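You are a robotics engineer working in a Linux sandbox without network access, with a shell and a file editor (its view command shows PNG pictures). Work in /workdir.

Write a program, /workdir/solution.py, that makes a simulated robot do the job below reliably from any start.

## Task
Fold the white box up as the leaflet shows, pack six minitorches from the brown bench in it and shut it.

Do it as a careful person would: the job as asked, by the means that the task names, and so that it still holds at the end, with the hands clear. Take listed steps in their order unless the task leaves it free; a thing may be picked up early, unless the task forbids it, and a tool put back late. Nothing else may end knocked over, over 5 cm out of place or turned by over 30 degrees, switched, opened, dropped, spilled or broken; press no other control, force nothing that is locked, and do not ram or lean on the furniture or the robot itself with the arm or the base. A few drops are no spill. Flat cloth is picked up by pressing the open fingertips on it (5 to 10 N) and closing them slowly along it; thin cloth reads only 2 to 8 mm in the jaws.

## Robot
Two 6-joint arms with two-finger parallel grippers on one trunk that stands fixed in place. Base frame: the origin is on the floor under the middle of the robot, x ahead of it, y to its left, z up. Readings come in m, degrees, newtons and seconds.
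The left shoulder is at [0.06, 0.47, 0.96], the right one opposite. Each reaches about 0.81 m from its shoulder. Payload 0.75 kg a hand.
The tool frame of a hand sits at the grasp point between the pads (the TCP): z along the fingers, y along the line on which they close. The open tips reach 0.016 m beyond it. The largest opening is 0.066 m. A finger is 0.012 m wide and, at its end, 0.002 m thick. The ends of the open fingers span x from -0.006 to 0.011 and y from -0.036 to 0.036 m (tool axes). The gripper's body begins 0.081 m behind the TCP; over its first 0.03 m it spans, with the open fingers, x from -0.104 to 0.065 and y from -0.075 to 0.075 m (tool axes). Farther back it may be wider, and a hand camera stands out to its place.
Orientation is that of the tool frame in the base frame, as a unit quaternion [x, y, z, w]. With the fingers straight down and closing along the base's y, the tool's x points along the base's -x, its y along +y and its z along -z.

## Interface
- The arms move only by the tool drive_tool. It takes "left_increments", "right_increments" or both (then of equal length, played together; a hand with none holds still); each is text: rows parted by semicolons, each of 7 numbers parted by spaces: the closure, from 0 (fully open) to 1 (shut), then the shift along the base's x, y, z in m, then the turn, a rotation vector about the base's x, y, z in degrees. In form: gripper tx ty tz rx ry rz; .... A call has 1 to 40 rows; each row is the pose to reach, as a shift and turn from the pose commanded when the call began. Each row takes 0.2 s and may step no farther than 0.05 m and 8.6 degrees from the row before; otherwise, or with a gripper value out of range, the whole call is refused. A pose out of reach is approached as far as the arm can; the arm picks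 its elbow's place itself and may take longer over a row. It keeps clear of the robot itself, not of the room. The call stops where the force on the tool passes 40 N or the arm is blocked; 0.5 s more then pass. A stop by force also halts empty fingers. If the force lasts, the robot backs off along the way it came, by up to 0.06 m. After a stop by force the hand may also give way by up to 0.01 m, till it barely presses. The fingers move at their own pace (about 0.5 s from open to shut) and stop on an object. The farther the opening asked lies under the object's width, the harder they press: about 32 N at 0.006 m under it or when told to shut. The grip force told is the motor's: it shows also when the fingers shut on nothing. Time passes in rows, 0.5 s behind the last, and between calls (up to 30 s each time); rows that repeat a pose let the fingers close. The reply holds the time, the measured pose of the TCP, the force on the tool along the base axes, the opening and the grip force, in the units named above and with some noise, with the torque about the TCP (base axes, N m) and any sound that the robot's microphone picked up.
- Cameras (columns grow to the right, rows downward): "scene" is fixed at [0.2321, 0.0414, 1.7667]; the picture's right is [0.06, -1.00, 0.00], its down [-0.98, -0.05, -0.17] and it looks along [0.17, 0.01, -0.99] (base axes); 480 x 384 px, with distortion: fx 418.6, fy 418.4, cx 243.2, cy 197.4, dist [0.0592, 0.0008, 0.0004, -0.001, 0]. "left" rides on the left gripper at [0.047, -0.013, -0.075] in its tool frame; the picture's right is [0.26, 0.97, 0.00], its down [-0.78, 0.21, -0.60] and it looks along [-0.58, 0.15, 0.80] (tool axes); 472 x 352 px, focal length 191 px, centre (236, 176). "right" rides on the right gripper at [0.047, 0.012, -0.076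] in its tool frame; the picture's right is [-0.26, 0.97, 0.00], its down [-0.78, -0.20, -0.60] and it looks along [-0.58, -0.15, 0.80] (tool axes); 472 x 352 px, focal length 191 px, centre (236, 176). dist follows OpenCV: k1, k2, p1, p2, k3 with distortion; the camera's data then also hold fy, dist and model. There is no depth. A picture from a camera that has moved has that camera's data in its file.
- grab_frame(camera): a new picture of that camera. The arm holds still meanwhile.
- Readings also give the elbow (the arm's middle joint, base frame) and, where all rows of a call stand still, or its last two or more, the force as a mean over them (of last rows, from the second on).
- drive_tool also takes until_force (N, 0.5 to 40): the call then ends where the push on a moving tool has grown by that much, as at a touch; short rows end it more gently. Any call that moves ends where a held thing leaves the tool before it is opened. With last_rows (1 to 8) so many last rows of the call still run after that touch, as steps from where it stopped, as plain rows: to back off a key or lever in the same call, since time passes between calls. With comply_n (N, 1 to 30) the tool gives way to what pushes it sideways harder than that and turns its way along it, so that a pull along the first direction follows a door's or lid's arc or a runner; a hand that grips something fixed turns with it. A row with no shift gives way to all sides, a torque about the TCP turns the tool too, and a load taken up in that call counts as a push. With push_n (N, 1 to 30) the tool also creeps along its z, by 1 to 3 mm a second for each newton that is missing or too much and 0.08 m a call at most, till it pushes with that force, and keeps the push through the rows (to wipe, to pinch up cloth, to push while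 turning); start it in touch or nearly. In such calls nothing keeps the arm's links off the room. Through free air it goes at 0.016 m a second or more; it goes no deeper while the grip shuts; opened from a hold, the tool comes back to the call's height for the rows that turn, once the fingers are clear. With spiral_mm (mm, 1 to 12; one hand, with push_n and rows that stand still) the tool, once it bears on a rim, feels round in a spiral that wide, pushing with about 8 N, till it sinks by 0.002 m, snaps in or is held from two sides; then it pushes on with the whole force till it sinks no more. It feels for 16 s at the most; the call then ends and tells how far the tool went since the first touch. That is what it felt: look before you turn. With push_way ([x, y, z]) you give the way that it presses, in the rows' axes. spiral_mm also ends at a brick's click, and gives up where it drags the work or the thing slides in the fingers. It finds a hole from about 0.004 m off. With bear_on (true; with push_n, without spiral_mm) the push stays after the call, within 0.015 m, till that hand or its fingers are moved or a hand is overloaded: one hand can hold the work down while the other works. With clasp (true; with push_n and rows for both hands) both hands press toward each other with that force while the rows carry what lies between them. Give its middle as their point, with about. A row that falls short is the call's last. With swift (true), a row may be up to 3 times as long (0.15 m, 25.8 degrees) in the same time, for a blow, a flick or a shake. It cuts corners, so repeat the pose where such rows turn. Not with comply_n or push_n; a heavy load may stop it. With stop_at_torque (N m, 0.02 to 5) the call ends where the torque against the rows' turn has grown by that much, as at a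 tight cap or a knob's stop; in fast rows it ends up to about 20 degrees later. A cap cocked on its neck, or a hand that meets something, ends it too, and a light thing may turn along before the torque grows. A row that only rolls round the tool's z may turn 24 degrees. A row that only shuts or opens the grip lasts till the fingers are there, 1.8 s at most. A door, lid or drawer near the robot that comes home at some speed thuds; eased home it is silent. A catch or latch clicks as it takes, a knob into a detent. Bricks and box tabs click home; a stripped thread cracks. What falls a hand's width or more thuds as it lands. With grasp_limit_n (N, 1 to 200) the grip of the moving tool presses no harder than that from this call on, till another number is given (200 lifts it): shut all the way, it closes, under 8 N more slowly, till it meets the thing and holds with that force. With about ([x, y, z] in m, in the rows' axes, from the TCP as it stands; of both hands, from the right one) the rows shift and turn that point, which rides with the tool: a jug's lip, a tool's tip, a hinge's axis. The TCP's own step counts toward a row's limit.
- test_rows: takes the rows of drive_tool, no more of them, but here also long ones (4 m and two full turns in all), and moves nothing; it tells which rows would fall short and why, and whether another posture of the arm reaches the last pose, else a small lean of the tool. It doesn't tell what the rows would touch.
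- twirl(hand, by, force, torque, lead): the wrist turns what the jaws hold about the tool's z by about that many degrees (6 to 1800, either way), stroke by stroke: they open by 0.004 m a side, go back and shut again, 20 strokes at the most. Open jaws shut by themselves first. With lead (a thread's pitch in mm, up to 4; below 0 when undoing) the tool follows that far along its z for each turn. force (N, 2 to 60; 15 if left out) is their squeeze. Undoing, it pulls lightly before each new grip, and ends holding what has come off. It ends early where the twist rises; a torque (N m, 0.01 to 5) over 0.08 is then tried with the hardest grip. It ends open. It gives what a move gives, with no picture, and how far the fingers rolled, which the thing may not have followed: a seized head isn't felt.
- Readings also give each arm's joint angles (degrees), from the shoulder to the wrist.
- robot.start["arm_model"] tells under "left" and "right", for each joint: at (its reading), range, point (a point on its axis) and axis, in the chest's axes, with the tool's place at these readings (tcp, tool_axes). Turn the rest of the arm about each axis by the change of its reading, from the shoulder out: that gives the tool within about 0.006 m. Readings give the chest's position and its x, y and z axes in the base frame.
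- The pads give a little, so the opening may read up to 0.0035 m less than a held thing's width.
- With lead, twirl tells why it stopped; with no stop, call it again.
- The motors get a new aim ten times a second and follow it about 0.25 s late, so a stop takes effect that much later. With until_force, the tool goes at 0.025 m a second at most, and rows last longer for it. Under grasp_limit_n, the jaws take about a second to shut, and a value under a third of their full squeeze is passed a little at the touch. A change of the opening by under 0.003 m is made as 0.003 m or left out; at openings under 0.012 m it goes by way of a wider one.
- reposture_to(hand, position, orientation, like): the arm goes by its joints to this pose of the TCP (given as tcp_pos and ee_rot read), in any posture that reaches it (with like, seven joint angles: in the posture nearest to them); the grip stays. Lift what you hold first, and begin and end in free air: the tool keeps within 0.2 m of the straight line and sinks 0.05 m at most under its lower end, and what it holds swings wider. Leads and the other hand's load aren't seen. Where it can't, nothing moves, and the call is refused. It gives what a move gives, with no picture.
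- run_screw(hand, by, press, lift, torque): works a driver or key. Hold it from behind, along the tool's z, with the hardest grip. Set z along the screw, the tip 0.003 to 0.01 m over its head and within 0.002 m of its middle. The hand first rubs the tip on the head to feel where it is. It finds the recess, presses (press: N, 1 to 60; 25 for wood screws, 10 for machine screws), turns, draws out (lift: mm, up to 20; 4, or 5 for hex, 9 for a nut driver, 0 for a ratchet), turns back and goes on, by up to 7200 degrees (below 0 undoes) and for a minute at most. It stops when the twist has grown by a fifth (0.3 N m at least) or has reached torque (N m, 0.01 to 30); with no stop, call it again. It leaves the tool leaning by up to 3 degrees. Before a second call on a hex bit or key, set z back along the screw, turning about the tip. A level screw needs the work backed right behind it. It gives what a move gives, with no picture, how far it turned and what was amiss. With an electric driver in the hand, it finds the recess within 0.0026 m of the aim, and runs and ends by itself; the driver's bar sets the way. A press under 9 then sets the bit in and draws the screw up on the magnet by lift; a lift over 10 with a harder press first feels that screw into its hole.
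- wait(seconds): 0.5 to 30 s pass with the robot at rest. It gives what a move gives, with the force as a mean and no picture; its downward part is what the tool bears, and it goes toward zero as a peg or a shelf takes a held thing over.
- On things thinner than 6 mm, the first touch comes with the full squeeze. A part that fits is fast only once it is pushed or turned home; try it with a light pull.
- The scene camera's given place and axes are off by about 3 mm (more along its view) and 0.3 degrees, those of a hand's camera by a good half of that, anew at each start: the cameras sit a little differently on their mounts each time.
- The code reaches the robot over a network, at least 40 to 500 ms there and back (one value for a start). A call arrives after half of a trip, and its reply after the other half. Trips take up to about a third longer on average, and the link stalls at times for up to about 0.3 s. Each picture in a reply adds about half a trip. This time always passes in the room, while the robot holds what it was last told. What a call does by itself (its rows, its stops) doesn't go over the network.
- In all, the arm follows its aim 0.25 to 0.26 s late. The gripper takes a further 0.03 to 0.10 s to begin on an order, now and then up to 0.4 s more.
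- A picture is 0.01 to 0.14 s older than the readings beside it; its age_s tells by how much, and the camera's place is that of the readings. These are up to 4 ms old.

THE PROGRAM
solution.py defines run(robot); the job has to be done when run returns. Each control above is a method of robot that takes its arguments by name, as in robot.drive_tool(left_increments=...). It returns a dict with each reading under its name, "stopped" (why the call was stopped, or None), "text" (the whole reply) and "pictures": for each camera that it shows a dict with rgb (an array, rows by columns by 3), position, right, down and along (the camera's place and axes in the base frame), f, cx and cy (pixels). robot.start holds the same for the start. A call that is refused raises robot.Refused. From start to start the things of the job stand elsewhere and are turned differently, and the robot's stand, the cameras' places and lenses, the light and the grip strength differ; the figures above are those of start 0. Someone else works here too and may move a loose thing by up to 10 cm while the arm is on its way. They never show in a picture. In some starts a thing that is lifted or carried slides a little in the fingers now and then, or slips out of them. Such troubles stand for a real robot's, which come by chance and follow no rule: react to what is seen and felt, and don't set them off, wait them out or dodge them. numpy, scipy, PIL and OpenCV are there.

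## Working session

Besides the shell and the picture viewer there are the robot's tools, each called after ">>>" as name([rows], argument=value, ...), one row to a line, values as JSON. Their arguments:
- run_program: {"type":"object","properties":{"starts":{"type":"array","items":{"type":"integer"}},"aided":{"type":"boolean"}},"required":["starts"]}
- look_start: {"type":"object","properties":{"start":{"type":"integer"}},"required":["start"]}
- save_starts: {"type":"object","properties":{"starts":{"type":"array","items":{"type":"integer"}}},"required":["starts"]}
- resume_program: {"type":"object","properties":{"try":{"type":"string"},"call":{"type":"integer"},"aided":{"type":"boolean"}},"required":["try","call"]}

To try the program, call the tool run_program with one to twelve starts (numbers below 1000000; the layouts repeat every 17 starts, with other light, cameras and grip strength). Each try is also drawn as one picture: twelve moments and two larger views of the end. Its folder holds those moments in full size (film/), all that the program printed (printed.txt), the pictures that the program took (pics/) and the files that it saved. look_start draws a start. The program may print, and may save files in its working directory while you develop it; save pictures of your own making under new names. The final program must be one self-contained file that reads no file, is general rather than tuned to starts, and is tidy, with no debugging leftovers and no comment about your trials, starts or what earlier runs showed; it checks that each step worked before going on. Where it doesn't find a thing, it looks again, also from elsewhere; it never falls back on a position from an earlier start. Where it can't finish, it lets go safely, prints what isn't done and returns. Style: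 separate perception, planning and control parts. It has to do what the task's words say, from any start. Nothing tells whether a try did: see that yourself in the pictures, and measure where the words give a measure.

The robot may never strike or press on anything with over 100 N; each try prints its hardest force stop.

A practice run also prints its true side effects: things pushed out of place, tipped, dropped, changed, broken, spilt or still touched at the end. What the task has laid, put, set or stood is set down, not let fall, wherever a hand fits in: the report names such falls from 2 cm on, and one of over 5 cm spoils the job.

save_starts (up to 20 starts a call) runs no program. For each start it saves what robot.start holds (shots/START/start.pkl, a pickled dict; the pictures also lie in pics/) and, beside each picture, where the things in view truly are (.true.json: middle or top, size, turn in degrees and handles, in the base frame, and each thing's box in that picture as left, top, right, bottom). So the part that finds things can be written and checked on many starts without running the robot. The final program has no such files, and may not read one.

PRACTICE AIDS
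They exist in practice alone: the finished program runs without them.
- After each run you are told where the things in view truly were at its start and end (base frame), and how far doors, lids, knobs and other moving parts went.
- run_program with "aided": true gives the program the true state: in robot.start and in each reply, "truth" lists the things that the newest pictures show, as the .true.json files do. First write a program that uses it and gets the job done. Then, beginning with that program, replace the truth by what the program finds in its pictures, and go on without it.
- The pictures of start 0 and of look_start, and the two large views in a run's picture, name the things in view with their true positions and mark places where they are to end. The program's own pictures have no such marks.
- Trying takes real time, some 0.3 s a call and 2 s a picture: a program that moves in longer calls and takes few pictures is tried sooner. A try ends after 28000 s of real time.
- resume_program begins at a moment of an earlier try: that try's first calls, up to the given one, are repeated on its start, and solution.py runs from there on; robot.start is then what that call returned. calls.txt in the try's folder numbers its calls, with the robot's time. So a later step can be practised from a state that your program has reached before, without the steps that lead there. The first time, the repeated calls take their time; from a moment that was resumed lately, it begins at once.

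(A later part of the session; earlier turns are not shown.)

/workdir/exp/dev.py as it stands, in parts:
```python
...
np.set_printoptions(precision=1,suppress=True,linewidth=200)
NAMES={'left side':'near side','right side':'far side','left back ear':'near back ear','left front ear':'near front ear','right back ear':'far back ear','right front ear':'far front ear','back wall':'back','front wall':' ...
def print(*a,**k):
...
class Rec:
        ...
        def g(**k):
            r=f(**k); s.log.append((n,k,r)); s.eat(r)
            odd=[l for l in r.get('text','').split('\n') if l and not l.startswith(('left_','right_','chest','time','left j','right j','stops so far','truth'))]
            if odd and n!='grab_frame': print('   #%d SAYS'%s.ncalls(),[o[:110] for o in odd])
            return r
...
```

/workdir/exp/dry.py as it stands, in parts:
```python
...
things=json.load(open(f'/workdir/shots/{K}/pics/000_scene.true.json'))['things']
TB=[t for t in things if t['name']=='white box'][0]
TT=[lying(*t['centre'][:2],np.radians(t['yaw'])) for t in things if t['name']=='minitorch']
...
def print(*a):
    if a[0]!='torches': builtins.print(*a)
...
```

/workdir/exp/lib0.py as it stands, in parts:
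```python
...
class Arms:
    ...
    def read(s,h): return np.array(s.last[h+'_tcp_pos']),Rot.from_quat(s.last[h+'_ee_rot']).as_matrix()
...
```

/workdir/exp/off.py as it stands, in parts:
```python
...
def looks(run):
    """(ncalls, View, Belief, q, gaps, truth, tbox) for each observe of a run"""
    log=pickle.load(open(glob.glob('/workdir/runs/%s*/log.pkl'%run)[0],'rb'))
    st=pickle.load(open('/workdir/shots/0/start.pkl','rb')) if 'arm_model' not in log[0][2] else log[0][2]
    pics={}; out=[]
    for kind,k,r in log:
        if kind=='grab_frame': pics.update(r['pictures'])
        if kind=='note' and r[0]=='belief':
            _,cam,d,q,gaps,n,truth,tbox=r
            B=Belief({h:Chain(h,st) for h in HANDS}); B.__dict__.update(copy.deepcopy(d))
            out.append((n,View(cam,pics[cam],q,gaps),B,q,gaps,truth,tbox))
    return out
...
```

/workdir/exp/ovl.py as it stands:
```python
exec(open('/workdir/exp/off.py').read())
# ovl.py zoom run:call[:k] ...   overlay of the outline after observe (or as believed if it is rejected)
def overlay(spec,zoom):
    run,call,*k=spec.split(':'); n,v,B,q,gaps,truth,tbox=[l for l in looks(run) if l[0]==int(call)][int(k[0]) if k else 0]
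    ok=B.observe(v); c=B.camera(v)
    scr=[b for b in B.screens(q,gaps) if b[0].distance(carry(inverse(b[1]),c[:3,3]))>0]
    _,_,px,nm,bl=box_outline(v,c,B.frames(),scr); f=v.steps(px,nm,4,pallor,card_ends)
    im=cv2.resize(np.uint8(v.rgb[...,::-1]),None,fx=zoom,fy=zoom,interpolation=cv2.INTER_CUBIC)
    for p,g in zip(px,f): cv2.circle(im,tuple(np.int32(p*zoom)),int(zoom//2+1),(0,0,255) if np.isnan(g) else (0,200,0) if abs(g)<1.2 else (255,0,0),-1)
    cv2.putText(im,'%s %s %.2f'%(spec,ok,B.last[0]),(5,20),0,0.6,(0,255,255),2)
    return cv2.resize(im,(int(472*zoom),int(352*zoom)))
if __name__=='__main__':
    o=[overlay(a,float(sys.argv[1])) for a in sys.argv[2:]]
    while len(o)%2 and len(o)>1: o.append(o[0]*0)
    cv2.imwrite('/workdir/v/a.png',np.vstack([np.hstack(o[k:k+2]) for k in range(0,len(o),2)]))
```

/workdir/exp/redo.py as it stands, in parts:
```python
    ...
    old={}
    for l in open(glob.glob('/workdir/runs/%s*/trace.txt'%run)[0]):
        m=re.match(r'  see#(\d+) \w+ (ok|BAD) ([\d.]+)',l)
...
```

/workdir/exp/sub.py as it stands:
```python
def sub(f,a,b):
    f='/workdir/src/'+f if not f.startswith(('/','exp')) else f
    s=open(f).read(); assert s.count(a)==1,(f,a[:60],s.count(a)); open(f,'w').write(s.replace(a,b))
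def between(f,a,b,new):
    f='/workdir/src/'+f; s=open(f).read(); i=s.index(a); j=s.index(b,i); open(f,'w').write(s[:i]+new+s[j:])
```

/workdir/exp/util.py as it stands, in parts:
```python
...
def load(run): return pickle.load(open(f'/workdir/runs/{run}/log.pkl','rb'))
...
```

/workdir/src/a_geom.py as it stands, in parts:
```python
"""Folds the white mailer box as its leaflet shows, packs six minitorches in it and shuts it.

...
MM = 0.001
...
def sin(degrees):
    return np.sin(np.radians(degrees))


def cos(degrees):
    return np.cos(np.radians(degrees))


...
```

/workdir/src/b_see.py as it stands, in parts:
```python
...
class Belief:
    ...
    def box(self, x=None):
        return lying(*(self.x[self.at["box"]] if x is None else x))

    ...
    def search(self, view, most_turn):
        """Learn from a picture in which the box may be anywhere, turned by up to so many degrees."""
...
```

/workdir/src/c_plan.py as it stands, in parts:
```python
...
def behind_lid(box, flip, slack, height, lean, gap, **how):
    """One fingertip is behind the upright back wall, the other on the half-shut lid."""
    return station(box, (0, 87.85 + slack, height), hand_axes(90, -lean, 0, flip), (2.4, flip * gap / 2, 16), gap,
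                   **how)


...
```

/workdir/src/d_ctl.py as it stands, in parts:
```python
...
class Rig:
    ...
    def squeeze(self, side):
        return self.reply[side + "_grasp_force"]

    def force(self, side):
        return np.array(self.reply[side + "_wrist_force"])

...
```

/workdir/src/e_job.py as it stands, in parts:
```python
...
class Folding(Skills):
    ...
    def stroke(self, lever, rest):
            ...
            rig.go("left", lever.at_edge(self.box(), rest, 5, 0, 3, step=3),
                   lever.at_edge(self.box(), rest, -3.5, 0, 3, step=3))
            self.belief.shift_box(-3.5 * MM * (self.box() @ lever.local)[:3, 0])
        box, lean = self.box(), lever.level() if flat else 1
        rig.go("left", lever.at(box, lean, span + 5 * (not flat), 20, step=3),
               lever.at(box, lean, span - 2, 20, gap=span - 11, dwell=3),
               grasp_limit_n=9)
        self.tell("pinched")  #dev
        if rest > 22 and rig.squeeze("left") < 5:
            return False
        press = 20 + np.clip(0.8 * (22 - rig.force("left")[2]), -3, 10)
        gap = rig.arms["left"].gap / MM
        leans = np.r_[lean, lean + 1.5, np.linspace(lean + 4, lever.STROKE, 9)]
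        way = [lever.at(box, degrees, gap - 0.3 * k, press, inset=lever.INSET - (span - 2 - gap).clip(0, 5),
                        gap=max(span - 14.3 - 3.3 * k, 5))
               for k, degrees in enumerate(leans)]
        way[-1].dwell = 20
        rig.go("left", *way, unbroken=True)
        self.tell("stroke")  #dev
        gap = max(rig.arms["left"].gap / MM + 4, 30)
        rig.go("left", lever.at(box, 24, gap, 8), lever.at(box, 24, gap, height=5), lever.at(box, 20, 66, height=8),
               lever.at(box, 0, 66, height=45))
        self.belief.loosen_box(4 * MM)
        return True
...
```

```bash
cd /workdir && cat > exp/chk.py <<'EOF'
# chk.py runprefix... : final truth of the parts, the torches in the box, mishaps; montage of the last scene pictures
import sys,glob,pickle,re,numpy as np,cv2
ims=[]
for d in sorted(sum([glob.glob('/workdir/runs/%s*'%a) for a in sys.argv[1:]],[])):
    try: log=pickle.load(open(d+'/log.pkl','rb'))
    except Exception: log=[]
    ang={}; torches=[]; box=None
    for kind,k,r in log:
        if kind=='note' or 'truth' not in r: continue
        t=[x for x in r['truth'] if x['name']=='minitorch']
        for x in r['truth']:
            if x['name']=='white box': box=x
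            elif x['name'].startswith('white box') and 'now' in x: ang[x['name'][10:]]=x['now']
        if len(t)==6 and box:
            a=np.radians(box['yaw']); R=np.array([[np.cos(a),np.sin(a)],[-np.sin(a),np.cos(a)]])
            torches=[(*(R@(np.array(x['centre'][:2])-box['centre'][:2])*1000),(x['centre'][2]-0.74)*1000) for x in t]
    inside=sum(abs(x)<70 and abs(y)<70 and z<15 for x,y,z in torches)
    print(d[-13:],'in',inside,' '.join('%s%.0f'%(''.join(w[0] for w in n.split()),ang[n]) for n in('back wall','lid','lid flap','left lid wing','right lid wing') if n in ang), [l.strip()[:70] for l in open(d+'/printed.txt') if l.startswith(('A mis','Not','Giv','TROU'))])
    f=sorted(glob.glob(d+'/pics/*_left.png'),key=lambda p:int(re.findall(r'(\d+)_left',p)[0]))[-1]
    im=cv2.resize(cv2.imread(f)[:230,60:380],(320,230)); cv2.putText(im,d.split('start')[1],(5,220),0,0.7,(0,255,255),2); ims.append(im)
while len(ims)%4: ims.append(ims[0]*0)
cv2.imwrite('/workdir/v/a.png',np.vstack([np.hstack(ims[k:k+4]) for k in range(0,len(ims),4)]))
EOF
python3 exp/chk.py 070_; awk '/STEP 1 /,/STEP 2 /' runs/070_start106/trace.txt | cut -c1-200
```

```text
/070_start100 in 6 bw87 l93 lf86 llw89 rlw89 []
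/070_start101 in 5 bw88 l93 lf87 llw89 rlw89 []
/070_start102 in 6 bw88 l93 lf86 llw88 rlw89 []
/070_start103 in 6 bw87 l93 lf87 llw89 rlw89 []
/070_start104 in 6 bw87 l93 lf86 llw89 rlw88 ['A mishap (shut the box): the box is not where it was.']
/070_start105 in 6 bw88 l93 lf86 llw89 rlw88 []
/070_start106 in 6 bw88 l93 lf86 llw89 rlw89 ['A mishap (fold up the side walls): a move was cut short (stopped in ro']
/070_start107 in 6 bw88 l93 lf87 llw89 rlw89 ['A mishap (fold in the near wing): the left hand does not hold the near', 'A mishap (fold in the near wing): the box is not where it was.']
/070_start108 in 6 bw88 l93 lf86 llw90 rlw89 []
/070_start109 in 6 bw90 l92 lf88 llw88 rlw88 []
/070_start110 in 6 bw88 l93 lf87 llw89 rlw89 []
/070_start111 in 6 bw88 l93 lf87 llw89 rlw89 []
STEP 1 fold up the side walls 28s
  see#16 left ok 0.98 x2  d(1 -2 -0) 
#20 39s pinched l[-128    0    0] e[-7  0 -1] g49.1/8 F25 | 458 152 741 y6 t0 
#21 46s stroke l[-122    0   17] e[-7  0 -2] g45.2/9 F24 | 458 152 741 y6 t0 NS45
  see#24 left ok 0.99 x1 [0.99, 0.99, 1.0, 1.0] d(1 -3 0) NS22/22
#27 57s pinched l[-121    3    2] e[-2  3 -2] g48.0/8 F25 | 464 152 741 y6 t0 NS22
#28 64s stroke l[-116    3   16] e[-4  3 -3] g41.7/7 F24 | 464 152 741 y6 t0 NS64
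  see#31 left ok 0.83 x5 [0.83, 0.84, 0.83, 0.83] d(1 -2 -0) NS35/34
#35 81s pinched l[-117   32    2] e[ 0  2 -1] g37.4/5 F23 | 470 151 741 y7 t0 NS42
   #36 SAYS ['stopped in row 6 (left hand): the force on the tool passed its limit at 40 N (the readings are from after the ']
A mishap (fold up the side walls): a move was cut short (stopped in row 6 (left hand): the force on the tool passed its limit at 40 N (the readings are from after the stop); the commanded pose is now 
  see#40 left ok 0.81 x4 [0.81, 0.81, 0.81, 0.81] d(1 -2 0) NS39/40
  see#42 left ok 0.79 x1  d(1 -2 0) NS40/40
#46 101s pinched l[-115   32    2] e[ 0  2 -1] g34.3/2 F23 | 472 151 741 y6 t0 NS46
#47 103s closed l[-104   31    3] e[-2  1  0] g2.0/28 F-2 | 470 150 742 y6 t0 NS87
#48 109s overbent l[-101   28    5] e[-1 -2 -1] g2.3/29 F6 | 472 148 742 y6 t1 NS117
  see#52 left ok 0.97 x1  d(0 -0 -1) NS65/66
  see#54 left ok 0.92 x1  d(0 -0 -1) NS66
#59 130s pinched l[123   2   0] e[ 2  2 -1] g55.4/7 F11 | 384 229 741 y0 t0 
#60 137s stroke l[99  1  4] e[-14   1 -17] g5.9/0 F21 | 386 229 741 y0 t0 NS66 FS3
  see#63 left ok 0.92 x3 [0.92, 0.92, 0.91, 0.27] d(0 -0 -0) NS66 FS3/3
#68 149s pinched l[123   3   1] e[ 3  3 -1] g53.0/8 F13 | 380 231 741 y0 t0 FS4
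#69 156s stroke l[116   4  18] e[ 3  4 -3] g45.6/8 F24 | 377 230 741 y0 t0 NS66 FS48
  see#72 left ok 0.91 x5 [0.91, 0.91, 0.91, 0.91] d(1 -1 0) NS66 FS24/24
#76 167s pinched l[119   1   2] e[ 0  1 -1] g51.1/7 F13 | 370 233 741 y-1 t0 FS25
#77 174s stroke l[112   1  17] e[ 1  1 -3] g42.5/8 F25 | 370 233 741 y0 t0 NS66 FS71
  see#80 left ok 0.91 x9 [0.91, 0.84, 0.91, 0.91] d(1 -1 -0) NS66 FS38/38
#84 185s pinched l[112   2   2] e[-4  2 -1] g37.8/5 F15 | 361 235 741 y-1 t0 FS50
#85 187s closed l[103   2   2] e[ 1  2 -1] g3.5/9 F-2 | 362 234 741 y-1 t0 NS65 FS83
#86 193s overbent l[101   4   3] e[ 0  4 -2] g3.1/7 F7 | 361 235 741 y1 t0 NS65 FS117
  see#90 left ok 0.96 x1  d(2 -1 0) NS65/65 FS66/66
  see#91 left ok 0.97 x0  d(2 -1 0) NS65/65 FS66/66
MARK 2 91
STEP 2 fold in the far back ear 202s
```

View /workdir/v/a.png

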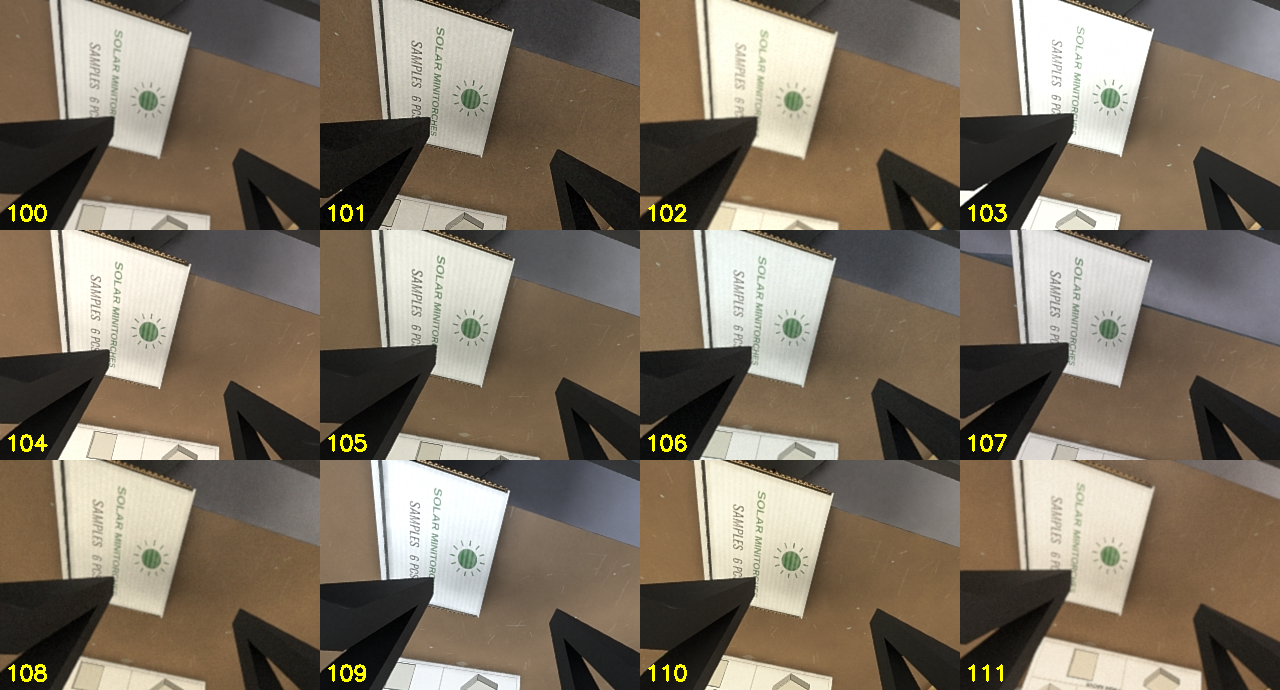

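```bash
cd /workdir && grep "^torches" runs/070_start101/trace.txt | tail -3; python3 - <<'EOF'
import glob,re
rows=[]
for f in sorted(glob.glob('runs/0[67][079]_*/trace.txt')):
    t=open(f).read()
    if 'STEP 2 ' not in t or 'STEP 1 ' not in t: continue
    L=t[t.index('STEP 1 '):t.index('STEP 2 ')].split('\n')
    for i,l in enumerate(L):
        m=re.search(r'pinched l\[ *(-?\d+).* g([\d.]+)/(\d+) F(\d+)',l)
        if m:
            s='NS' if int(m[1])<0 else 'FS'
            r=re.search(s+r'(\d+)',L[i-1]); a=re.search(s+r'(\d+)',l.split('|')[1]); n=re.search(s+r'(\d+)',L[i+1].split('|')[-1])
            if r and int(r[1])>26: rows.append((int(r[1]),s,float(m[2]),int(m[3]),a and a[1],L[i+1].split()[2][:6],n and n[1]))
import collections
for r in sorted(rows): print(*r,end=' | ')
EOF
```

```text
torches [(-41, 2, 1), (-42, 45, -1), (44, 5, 0), (42, 45, 0), (295, -328, -1), (-5, -142, 0)]
torches [(-41, 1, 1), (-41, 45, -1), (43, -37, 1), (44, 5, 0), (42, 45, -1), (295, -328, -1)]
torches [(-39, -41, -1), (-40, 3, 2), (-41, 46, -1), (44, -37, 1), (44, 5, 0), (43, 47, -1)]
27 FS 49.6 9 28 stroke 73 | 27 FS 50.4 7 26 stroke 73 | 27 FS 50.8 7 28 stroke 73 | 27 FS 51.4 8 28 stroke 73 | 27 NS 44.8 9 26 stroke 69 | 27 NS 47.5 6 24 stroke 70 | 28 FS 49.3 9 29 stroke 77 | 28 FS 49.8 7 29 stroke 75 | 28 FS 51.1 8 30 ['stop None | 28 NS 44.0 9 27 stroke 69 | 29 FS 47.7 6 29 stroke 76 | 29 FS 49.3 9 30 stroke 75 | 29 FS 51.5 6 29 ['stop None | 29 NS 44.1 7 32 stroke 121 | 30 FS 48.3 9 32 ['stop None | 30 FS 50.4 9 30 stroke 119 | 30 NS 40.8 4 36 closed 82 | 31 FS 47.2 9 30 stroke 76 | 31 FS 48.3 7 32 ['stop None | 31 NS 39.8 4 41 closed 82 | 31 NS 40.6 6 33 stroke 76 | 32 FS 40.6 5 46 closed 83 | 32 FS 47.4 8 32 ['stop None | 32 FS 49.4 9 33 ['stop None | 32 NS 38.9 3 41 closed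 83 | 33 FS 42.4 6 43 stroke 122 | 33 FS 47.3 7 33 ['stop None | 33 FS 49.4 6 32 ['stop None | 33 NS 38.8 3 42 closed 84 | 33 NS 41.1 8 32 stroke 75 | 34 FS 39.2 5 48 closed 84 | 34 FS 47.6 8 35 stroke 129 | 34 NS 38.6 5 44 stroke 123 | 34 NS 38.7 7 42 stroke 122 | 34 NS 39.4 4 45 closed 88 | 34 NS 43.7 9 34 stroke 121 | 35 FS 38.6 5 47 closed 84 | 35 NS 37.2 4 46 closed 83 | 35 NS 37.4 5 42 ['stop None | 35 NS 37.7 4 40 closed 82 | 35 NS 37.8 3 47 closed 87 | 35 NS 38.1 4 46 closed 87 | 35 NS 38.2 4 40 closed 88 | 35 NS 38.2 5 41 closed 87 | 35 NS 38.2 6 41 ['stop None | 35 NS 38.9 5 43 stroke 122 | 35 NS 40.7 9 36 stroke 81 | 35 NS 41.4 9 35 stroke 77 | 35 NS 42.5 9 36 stroke 84 | 36 FS 38.0 5 48 closed 83 | 36 FS 38.6 6 50 ['stop None | 36 FS 47.8 8 37 ['stop None | 36 NS 36.3 4 42 closed 84 | 36 NS 37.0 4 39 closed 88 | 36 NS 37.1 4 42 closed 83 | 36 NS 37.3 5 47 closed 83 | 36 NS 40.8 7 38 stroke 117 | 37 FS 37.0 4 50 closed 82 | 37 FS 37.4 4 50 closed 84 | 37 FS 39.6 5 48 closed 84 | 37 FS 45.3 8 37 stroke 125 | 37 NS 35.4 2 44 closed 88 | 37 NS 36.5 4 42 closed 83 | 37 NS 36.5 4 44 closed 88 | 37 NS 36.8 4 44 closed 84 | 37 NS 37.4 4 43 closed 88 | 37 NS 38.8 9 36 stroke 78 | 38 FS 36.3 5 49 closed 84 | 38 FS 37.8 5 50 closed 83 | 38 FS 38.2 5 50 stroke 124 | 38 FS 38.2 6 49 stroke 123 | 38 NS 37.0 2 42 closed 83 | 39 FS 38.5 5 49 stroke 123 | 39 FS 38.8 5 49 closed 84 | 39 NS 36.4 4 49 closed 76 | 40 FS 34.8 5 55 stroke 126 | 40 FS 35.5 5 53 stroke 123 | 40 FS 36.4 6 51 stroke 124 | 40 FS 36.6 5 51 stroke 128 | 40 FS 39.1 5 51 stroke 130 | 40 FS 40.3 5 46 closed 83 | 40 NS 34.3 2 46 closed 87 | 41 FS 34.9 4 54 closed 83 | 41 NS 34.7 3 48 closed 87 | 42 FS 34.0 6 55 stroke 126 | 42 FS 36.8 5 52 closed 84 | 42 NS 34.6 3 49 closed 76 | 43 NS 32.9 2 49 closed 88 | 43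 NS 33.5 3 52 closed 76 | 43 NS 34.2 3 46 closed 83 | 44 NS 32.3 3 50 closed 89 | 44 NS 32.8 2 52 closed 83 | 44 NS 32.9 3 49 closed 83 | 45 NS 32.6 2 52 closed 85 | 62 FS 21.6 2 73 closed 89 | 62 NS 20.1 0 67 closed 90 | 63 NS 18.7 1 71 closed 89 | 64 FS 19.7 3 74 closed 89 | 64 NS 18.8 0 68 closed 89 | 65 FS 18.7 3 74 closed 89 | 65 FS 19.2 3 77 closed 90 | 66 FS 17.5 2 77 closed 90 | 66 FS 17.8 2 76 closed 89 | 66 FS 18.2 3 76 closed 89 | 66 FS 18.3 3 77 closed 89 | 66 FS 19.2 1 73 closed 89 | 67 FS 17.0 2 74 closed 89 | 67 FS 17.5 2 76 closed 89 | 67 NS 16.1 0 75 closed 90 | 68 NS 15.0 1 75 closed 90 | 68 NS 16.2 1 74 closed 90 | 69 FS 14.6 3 78 closed 88 | 69 FS 14.6 3 80 closed 90 | 69 FS 14.9 2 78 closed 89 | 69 FS 15.2 3 80 closed 89 | 69 FS 15.6 2 77 closed 90 | 69 FS 15.8 1 78 closed 90 | 69 FS 16.6 1 75 closed 89 | 69 NS 14.4 0 76 closed 90 | 70 FS 15.6 2 79 closed 89 | 71 FS 14.9 2 78 closed 90 | 71 FS 15.1 3 80 closed 89 | 72 FS 12.6 3 83 closed 89 | 73 FS 14.6 7 86 stroke 131 | 76 FS 10.5 2 84 closed 90 | 
```

```bash
cd /workdir && awk '/STEP 11 /,/STEP 12 /' runs/070_start107/trace.txt | cut -c1-200;  awk '/STEP 14 /,0' runs/070_start104/trace.txt | cut -c1-200 | head -14
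```

```text
STEP 11 fold in the near wing 617s
  see#202 right ok 1.00 x1  d(-2 0 -0) back33 lid4 flap3 NBE91/91 FBE94 FW90
#203 629s took front wall r[ -9 -83  17] e[1 0 3] g8.3/33 F4 | 338 121 742 y0 t0 NFE90 front90 NS89 ridge88 inner92 NBE91 FFE90 FS89
#208 642s took near wing l[-130  235  108] e[ 0  1 -1] g1.8/33 F-0 r[ -4 -84  17] e[ 6 -1  3] g8.3/33 F14 | 342 118 742 y-17 t0 NFE90 front90 NS89 ridge88 inner92 FFE90 FS89
   #209 SAYS ['stopped in row 14 (left hand): the held thing left the tool; the commanded pose is now the measured one']
#210 654s bent l[-65 228 117] e[1 0 1] g0.0/26 F2 r[ -4 -84  16] e[ 6 -1  2] g8.3/33 F15 | 344 117 742 y-18 t0 NFE90 front90 ridge88 inner92 FFE90
A mishap (fold in the near wing): the left hand does not hold the near wing.
  see#217 left ok 0.87 x6 [0.71, 0.81, 0.82, 0.87] d(-2 0 -0) back30/31 NBE91/91 NW-7/-1 FBE93 FW90/90
  see#219 left BAD 0.58 x2  d(-2 0 -0) back30/31 NBE91 NW-7 FBE93/93 FW90
  see#219 left BAD 0.59 x0  d(-2 0 -0) back30/31 NBE91 NW-7 FBE93/93 FW90
  see#220 left BAD 0.59 x0  d(-2 0 -0) back30/31 NBE91 NW-7 FBE93/93 FW90
  see#220 left BAD 0.60 x0  d(-2 0 -0) back30/31 NBE91 NW-7 FBE93/93 FW90
A mishap (fold in the near wing): the box is not where it was.
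  see#223 left ok 0.86 x2  d(-1 0 -0) back30/31 NBE91/91 NW-7/-1 FBE92 FW90/90
  see#225 left BAD 0.43 x5  d(-1 0 -0) back30/31 NBE91 NW-7 FBE92/93 FW90
  see#225 left ok 0.60 x0  d(-3 -1 1) back31/31 NBE91 NW-7 FBE92/93 FW90
#226 696s took far side l[101 -36  15] e[-1 -1  1] g1.8/33 F1 | 339 118 742 y-17 t0 NFE90 front89 ridge87 inner92 FFE90 back31 FS89 FBE93
  see#230 left ok 0.90 x2  d(-0 0 0) back31/31 NBE91/91 NW-7/-1 FBE92/93 FW90/90
  see#232 right ok 0.84 x1  d(-1 0 0) back31 NBE91/91 NW-7 FBE92 FW90
#233 716s took front wall r[-10 -84  15] e[0 0 1] g8.3/33 F3 | 337 120 742 y-1 t0 NFE90 front90 NS89 ridge87 inner93 NBE91 FFE90 FS89
#238 731s took near wing l[-129  243   93] e[ 0 -1 -1] g1.8/33 F-1 r[ -8 -85  15] e[ 2 -2  1] g8.3/33 F13 | 338 118 742 y-17 t0 NFE90 front90 NS89 ridge88 inner93 FFE90 NW-6 FS89
#240 742s bent l[-66 235 106] e[ 0 -1  1] g2.6/33 F1 r[ -8 -85  15] e[ 2 -2  1] g8.3/33 F12 | 336 119 742 y-16 t0 NFE90 front90 ridge88 inner93 FFE90 NW155 flap-14
  see#247 left ok 0.88 x1  d(-3 1 -0) back29/31 NBE91/91 NW91/89 FBE92/93 FW90/90
MARK 12 247
STEP 12 fold in the flap 761s
STEP 14 shut the box 966s
  see#386 right BAD 0.57 x0  d(-6 4 -0) back32 flap69/68 NBE92 NW93/89 FBE90 FW89/88
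  see#386 right BAD 0.55 x0  d(-6 4 -0) back32 flap69/68 NBE92 NW93/89 FBE90 FW89/88
  see#387 right BAD 0.56 x0  d(-6 4 -0) back32 flap69/68 NBE92 NW93/89 FBE90 FW89/88
  see#387 right BAD 0.55 x1  d(-6 4 -0) back32 flap69/68 NBE92 NW93/89 FBE90 FW89/88
A mishap (shut the box): the box is not where it was.
  see#392 left ok 0.74 x0  d(-8 4 0) back32/34 flap70/68 NBE92/91 NW93/89 FBE90/91 FW88/88
  see#395 right BAD 0.49 x1  d(-8 4 0) back32 flap70/68 NBE92 NW93/89 FBE90 FW88/88
  see#395 right BAD 0.52 x0  d(-8 4 0) back32 flap70/68 NBE92 NW93/89 FBE90 FW88/88
  see#396 right BAD 0.60 x0  d(-8 4 0) back32 flap70/68 NBE92 NW93/89 FBE90 FW88/88
  see#396 right ok 0.60 x0  d(-7 3 0) back33 flap70/68 NBE92 NW93/89 FBE91 FW87/88
#397 1008s horn l[  1 334 133] e[ 0  0 -1] g0.0/26 F3 r[ -2 -82  36] e[-2 -1 -3] g20.1/1 F4 | 343 117 741 y0 t0 NS89 front89 inner92 ridge87 FS90 flap68 FBE91
#398 1016s up l[ 1 77 70] e[ 1 -2  3] g66.0/0 F7 r[ -2 -82  33] e[-2 -1 -6] g19.7/1 F3 | 343 115 741 y0 t0 NBE91 back90 front89 inner92 ridge87 lid37 FW88 FBE91
#400 1020s behind l[ 1 71 61] e[1 3 1] g66.0/0 F5 r[  -2 -147  136] e[-2 -1 -1] g64.6/0 F-5 | 343 114 741 y1 t0 NBE91 back91 ridge87 NW89 flap68 lid50 FW88 FBE91
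```

```bash
cd /workdir && python3 exp/ovl.py 1.4 070_start104:386 070_start107:219 069_start49:439 069_start50:395
```

```text
(no output)
```

View /workdir/v/a.png

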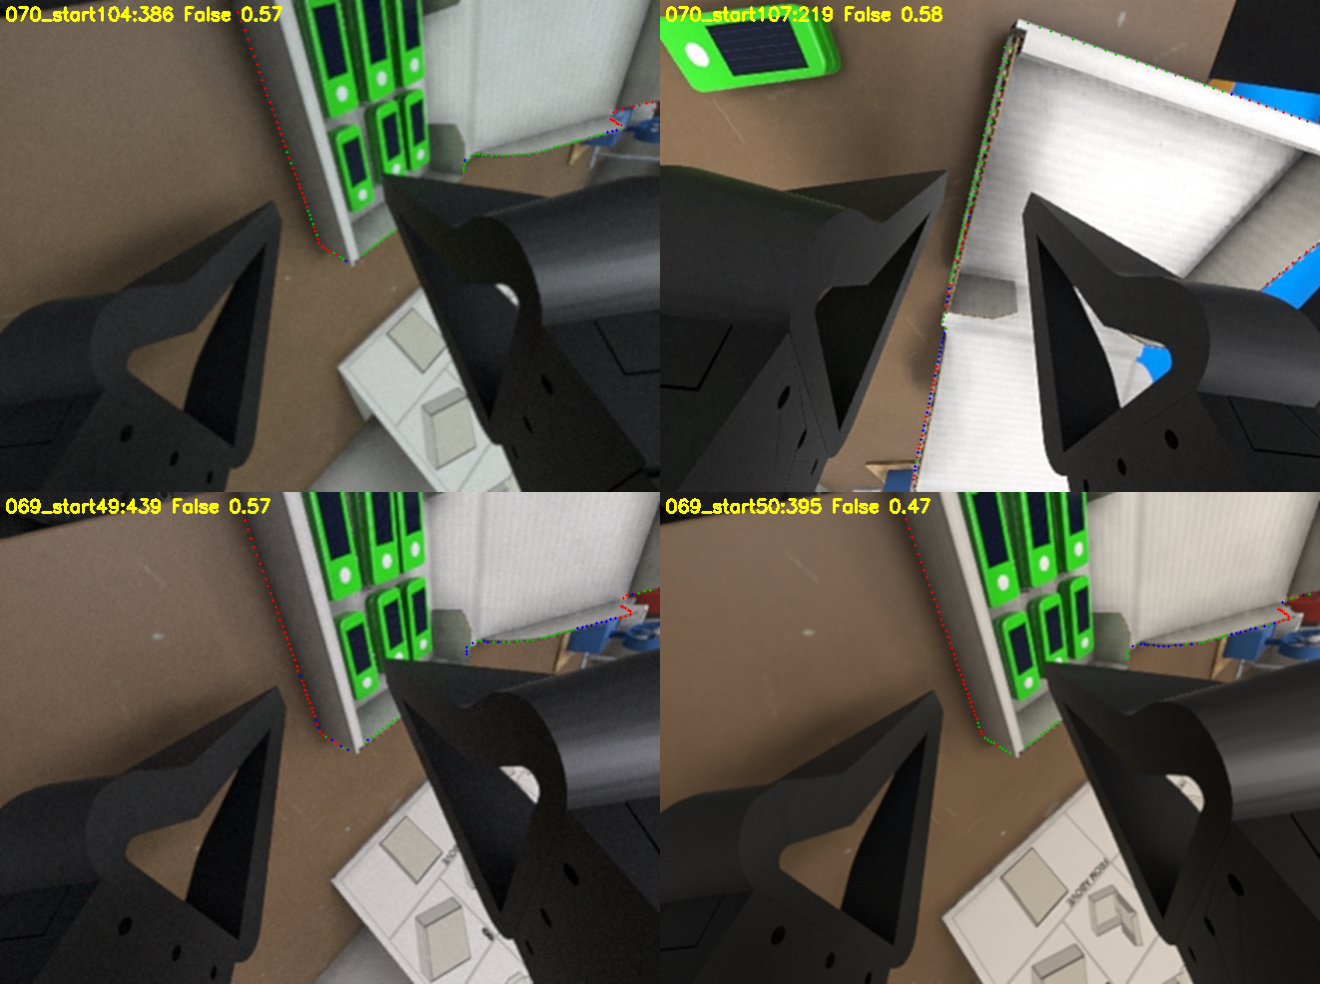

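```bash
cd /workdir && cat exp/dry.py | head -70; cat > /tmp/ed.py <<'EOF'
exec(open('/workdir/exp/sub.py').read())
sub('e_job.py','''        if rest > 22 and rig.squeeze("left") < 5:
            return False
        press = 20 + np.clip(0.8 * (22 - rig.force("left")[2]), -3, 10)
        gap = rig.arms["left"].gap / MM
''','''        gap = rig.arms["left"].gap / MM
        if rest > 22 and (rig.squeeze("left") < 5 or gap < span - 9):
            return False
        press = 20 + np.clip(0.8 * (22 - rig.force("left")[2]), -3, 10)
''')
EOF
python3 /tmp/ed.py
```

```text
# dry run of the current solution.py with an ideal robot: python3 exp/dry.py [start] [-v]
import sys,builtins,pickle,json
exec(open('/workdir/solution.py').read())
K=int(sys.argv[1]) if len(sys.argv)>1 and sys.argv[1].isdigit() else 0; V='-v' in sys.argv
things=json.load(open(f'/workdir/shots/{K}/pics/000_scene.true.json'))['things']
TB=[t for t in things if t['name']=='white box'][0]
TT=[lying(*t['centre'][:2],np.radians(t['yaw'])) for t in things if t['name']=='minitorch']
class Dry:
    Refused=type('Refused',(Exception,),{}); start=pickle.load(open(f'/workdir/shots/{K}/start.pkl','rb')); t=0
far=[0,None]; where=['']
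def dry_play(self,tracks,**o):
    n=max(len(r) for r in tracks.values()); dry_play.rows+=n+3; self.reply=dict(self.reply); self.reply["text"]="click"; self.reply['left_grasp_force']=0
    worst=9
    for k in range(0,n,2):
        qs={h:(tracks[h][min(k,len(tracks[h])-1)][:2] if h in tracks else (self.arms[h].q,self.arms[h].gap)) for h in HANDS}
        b={h:arm_bodies(self.arms[h].chain,q,self.belief.tool(h,q),g) for h,(q,g) in qs.items()}
        worst=min(worst,clearance(b['left'][2:7],body_points(b['right'][:7])),clearance(b['right'][2:7],body_points(b['left'][:7])))
        if '-c' in sys.argv:
            for i in range(7):
                for j in range(7):
                    d=max(b[A][m][0].distance(carry(inverse(b[A][m][1]),body_points([b[C][o_]],0.004))).min() for A,m,C,o_ in (('left',i,'right',j),('right',j,'left',i)))
                    if d<0.012: builtins.print('     pair',where[0],k,i,j,round(d*1000))
        P=body_points(b['left'][:6]+b['right'][:6]); P=P[(P[:,2]<BENCH+0.275)&(P[:,1]>-0.02)]
        if len(P): far[0]=max(far[0],(P[:,0]-0.36*(P[:,2]-BENCH)).max())
    if worst<0.012: builtins.print('   CLEARANCE %.0f'%(worst*1000),where[0],list(tracks))
    for side,rows in tracks.items():
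        a=self.arms[side]; last=a.chain.tool(a.goal)
        for q,g,p,pt in rows:
            T=a.chain.tool(q)
            if np.linalg.norm(T[:3,3]-last[:3,3])>0.047 or angle_between(T,last)>8.3 or np.abs(q-a.goal).max()>0.5: builtins.print('BIG STEP',where[0],side,np.degrees(q-a.goal))
            last=T; a.q=a.goal=q; a.asked_gap=g; a.gap=max(g,0.0023); a.push=p
        if V: builtins.print('  ',side,len(rows),'rows to',np.round(carry(self.tool(side),TIP)*1000),'q',np.degrees(a.q).round())
dry_play.rows=0
def anchor(s,side,T): s.arms[side].q=s.arms[side].chain.joints(T); s.arms[side].restart(T)
Rig.play=dry_play; Rig.error=lambda s,h: np.zeros(3); Rig.anchor=anchor
class FV:
    def __init__(s,n): s.name=n
Rig.picture=lambda s,c: FV(c)
def follow(B,*a):
    if len(B.states)>1:
        st=B.states[0]
        if list(st)[0] in SIDES: st={list(st)[0]:30}
        if st.get('lid')==45: st=B.states[1]
        if st.get('back')==38: st={'back':34,'lid':0}
        B.expect(st,2)
    return True
Belief.follow=Belief.observe=follow
def search(B,*a): B.place_box(lying(*TB['centre'][:2],np.radians(TB['yaw']))); return True
Belief.search=search
Packing.torches_in=lambda s,v: [(T.copy(),True) for T in TT]
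_pick=Packing.pick; _lay=Packing.lay
def pick(s,side,torch,*a):
    _pick(s,side,torch,*a); k=min(range(len(TT)),key=lambda k:np.linalg.norm((TT[k]-torch)[:2,3])); del TT[k]; s.rig.go(side,torch_grip(torch,*a[0],a[1],gap=28)); return torch
def lay(s,side,target,*a): _lay(s,side,target,*a); TT.append(lying(*target[:2,3],heading(target))); builtins.print('   laid',side,np.round(target[:2,3]*1000),a)
Packing.pick=pick; Packing.lay=lay
Skills.check_grip=lambda *a:None
def tell(j,t):
    where[0]=t
    if V: builtins.print(t)
Skills.tell=tell
def mark(rig,n): builtins.print('      far %.0f time %.0f'%(far[0]*1000,dry_play.rows*0.2)); far[0]=0
def print(*a):
    if a[0]!='torches': builtins.print(*a)
main(Dry())
```

```bash
cd /workdir && python3 - <<'EOF'
s=open('exp/dry.py').read()
s=s.replace("    worst=9\n","    worst=9; HH.update(repr([(h,[np.round(np.r_[q,g,p,pt],5).tolist() for q,g,p,pt in r]) for h,r in tracks.items()]+[o]).encode())\n")
s=s.replace("far=[0,None]","import hashlib; HH=hashlib.md5()\nfar=[0,None]")+"builtins.print('HASH',HH.hexdigest())\n"
open('exp/dry.py','w').write(s)
EOF
./mk.sh 0 99; (python3 exp/dry.py 0 | tail -1 &  python3 exp/dry.py 3 | tail -1; wait) | sort | tee /tmp/hash0; cp -r src src_old5; sed -n 195,215p src/a_geom.py; sed -n 125,195p src/b_see.py
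```

```text
HASH 0a750ee4ff14f7454d9dd1d508c4bd04
HASH c29e264bba382a0b8d0aefbd9349ea62
        swing = np.arctan2(w[1], w[0])
        lift = np.arctan2(np.hypot(w[0], w[1]), w[2]) - offset
        lift -= np.arccos((upper ** 2 + span ** 2 - self.FORE ** 2) / (2 * upper * span))
        bend = np.pi + offset - np.arccos((upper ** 2 + self.FORE ** 2 - span ** 2) / (2 * upper * self.FORE))
        M = (_about_z(swing) @ _about_y(lift + bend)).T @ T[:3, :3]
        return np.array([self.sign * swing, lift, bend, self.sign * np.arctan2(M[1, 2], M[0, 2]),
                         np.arccos(np.clip(M[2, 2], -1, 1)), self.sign * np.arctan2(M[2, 1], -M[2, 0])])


def joint_room(q):
    """How far joint angles are from their limits, the stretched arm and the straight wrist (radians); below zero if too near."""
    if q is None:
        return -1.0
    return min((q - JOINT_LOW - 0.05).min(), (JOINT_HIGH - 0.02 - q).min(), (q[2] - 0.35) / 3, q[4] - 0.1)


def read_pose(reply, side):
    return pose(reply[side + "_tcp_pos"], Rotation.from_quat(reply[side + "_ee_rot"]).as_matrix())


def read_joints(chain, reply, side):
    depths = np.array(depths)
    nearest = depths.min(0)
    return np.where(np.isfinite(nearest), depths.argmin(0), -1), nearest


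def box_outline(view, camera, frames, screens):
    """Points where a white face of the box ends, against the background or against its own brown cut edge.

    Gives their panels' indices, their places on the flat blank, their pixels, the outward normals there, and by how many
    pixels each may be off.
    """
    names, eye = list(PANELS), camera[:3, 3]
    owner = np.concatenate([np.full(len(PANELS[n].rim), k) for k, n in enumerate(names)])
    flat = np.concatenate([PANELS[n].rim for n in names])
    points = np.concatenate([carry(frames[n], PANELS[n].rim) for n in names])
    along = np.concatenate([PANELS[n].rim_along @ frames[n][:3, :3].T for n in names])
    pixels = view.pixels(camera, points)
    depth = carry(inverse(camera), points)[:, 2]
    tangents = view.pixels(camera, points + along * MM) - pixels
    length = np.linalg.norm(tangents, axis=1)
    keep = view.holds(pixels) & (depth > 0.02) & (length > 0.25 * view.focal[0] * MM / np.maximum(depth, 0.02))
    owner, flat, pixels, depth, cut = owner[keep], flat[keep], pixels[keep], depth[keep], IS_CUT[keep]
    normals = tangents[keep, ::-1] * [1, -1] / length[keep, None]
    bodies = [(PANELS[n].solid, frames[n]) for n in names] + screens
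    placed = np.array([frame for _, frame in bodies])

    def meets(offset):
        rays = view.rays(camera, pixels + normals * offset)
        index, far = first_hits(bodies, eye, rays)
        inside = ((eye + rays * np.nan_to_num(far, posinf=0)[:, None] - placed[index, :3, 3]) * placed[index, :3, 2]).sum(1)
        return np.where(cut & (index < len(names)) & (np.abs(inside - CARD / 2) < CARD / 2 - 1e-6), -1, index)

    normals = normals * np.where(meets(0.05) == owner, -1, 1)[:, None]
    keep = (meets(-0.05) == owner) & (meets(0.05) < 0) & (meets(1.5) < 0) & (meets(3) < 0)
    inner = meets(-2.5)
    keep &= (inner >= 0) & (inner < len(names))
    return owner[keep], flat[keep], pixels[keep], normals[keep], np.hypot(0.9, view.focal[0] * 0.9 * MM / depth[keep])


def pallor(colours):
    """A level that is high on card, lit or shaded, and low on the browns of the bench and the cut edges."""
    return colours @ np.array([-1.25, 1, 1], np.float32)


def warmth(colours):
    return np.log(colours + 5) @ np.array([1, -0.5, -0.5], np.float32)


def card_ends(inner, outer):
    """Whether the first colours are those of card, and the second brown or the bluish grey of the floor."""
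    warmer = warmth(outer) - warmth(inner)
    brown = (warmer > 0.12) & (outer[..., 1] < 1.15 * outer[..., 0])
    floor = (outer[..., 2] / (outer[..., 1] + 1) > 1.09 * inner[..., 2] / (inner[..., 1] + 1)) & (outer[..., 1] < 0.8 * inner[..., 1])
    return (brown | floor) & (inner.min(-1) > 50) & (inner.max(-1) < 1.6 * inner.min(-1)) & (outer[..., 0] > 30)


def match_outline(view, camera, frames, screens, radius):
    """The points of the box's outline that are found within so many pixels, as by box_outline but with the pixels found.

    Also gives how many should have been: all but those that the light or the background may wash out.
    """
    owner, flat, pixels, normals, blur = box_outline(view, camera, frames, screens)
    found = view.steps(pixels, normals, radius, pallor, card_ends)
    seen = pixels + normals * np.nan_to_num(found)[:, None]
    good = np.isfinite(found) & (first_hits(screens, camera[:3, 3], view.rays(camera, seen - 3 * normals))[0] < 0)
    within, beyond = view.colours(pixels - 2.5 * normals), view.colours(pixels + 3.5 * normals)
    card = np.nanmedian(within[good], 0) if good.any() else np.zeros(3)
    telling = good | card_ends(card, within) | (beyond > 0.72 * card).all(1) | card_ends(within, beyond)
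    return [values[good] for values in (owner, flat, seen, normals, blur)], max(telling.sum(), len(good) / 3)
```

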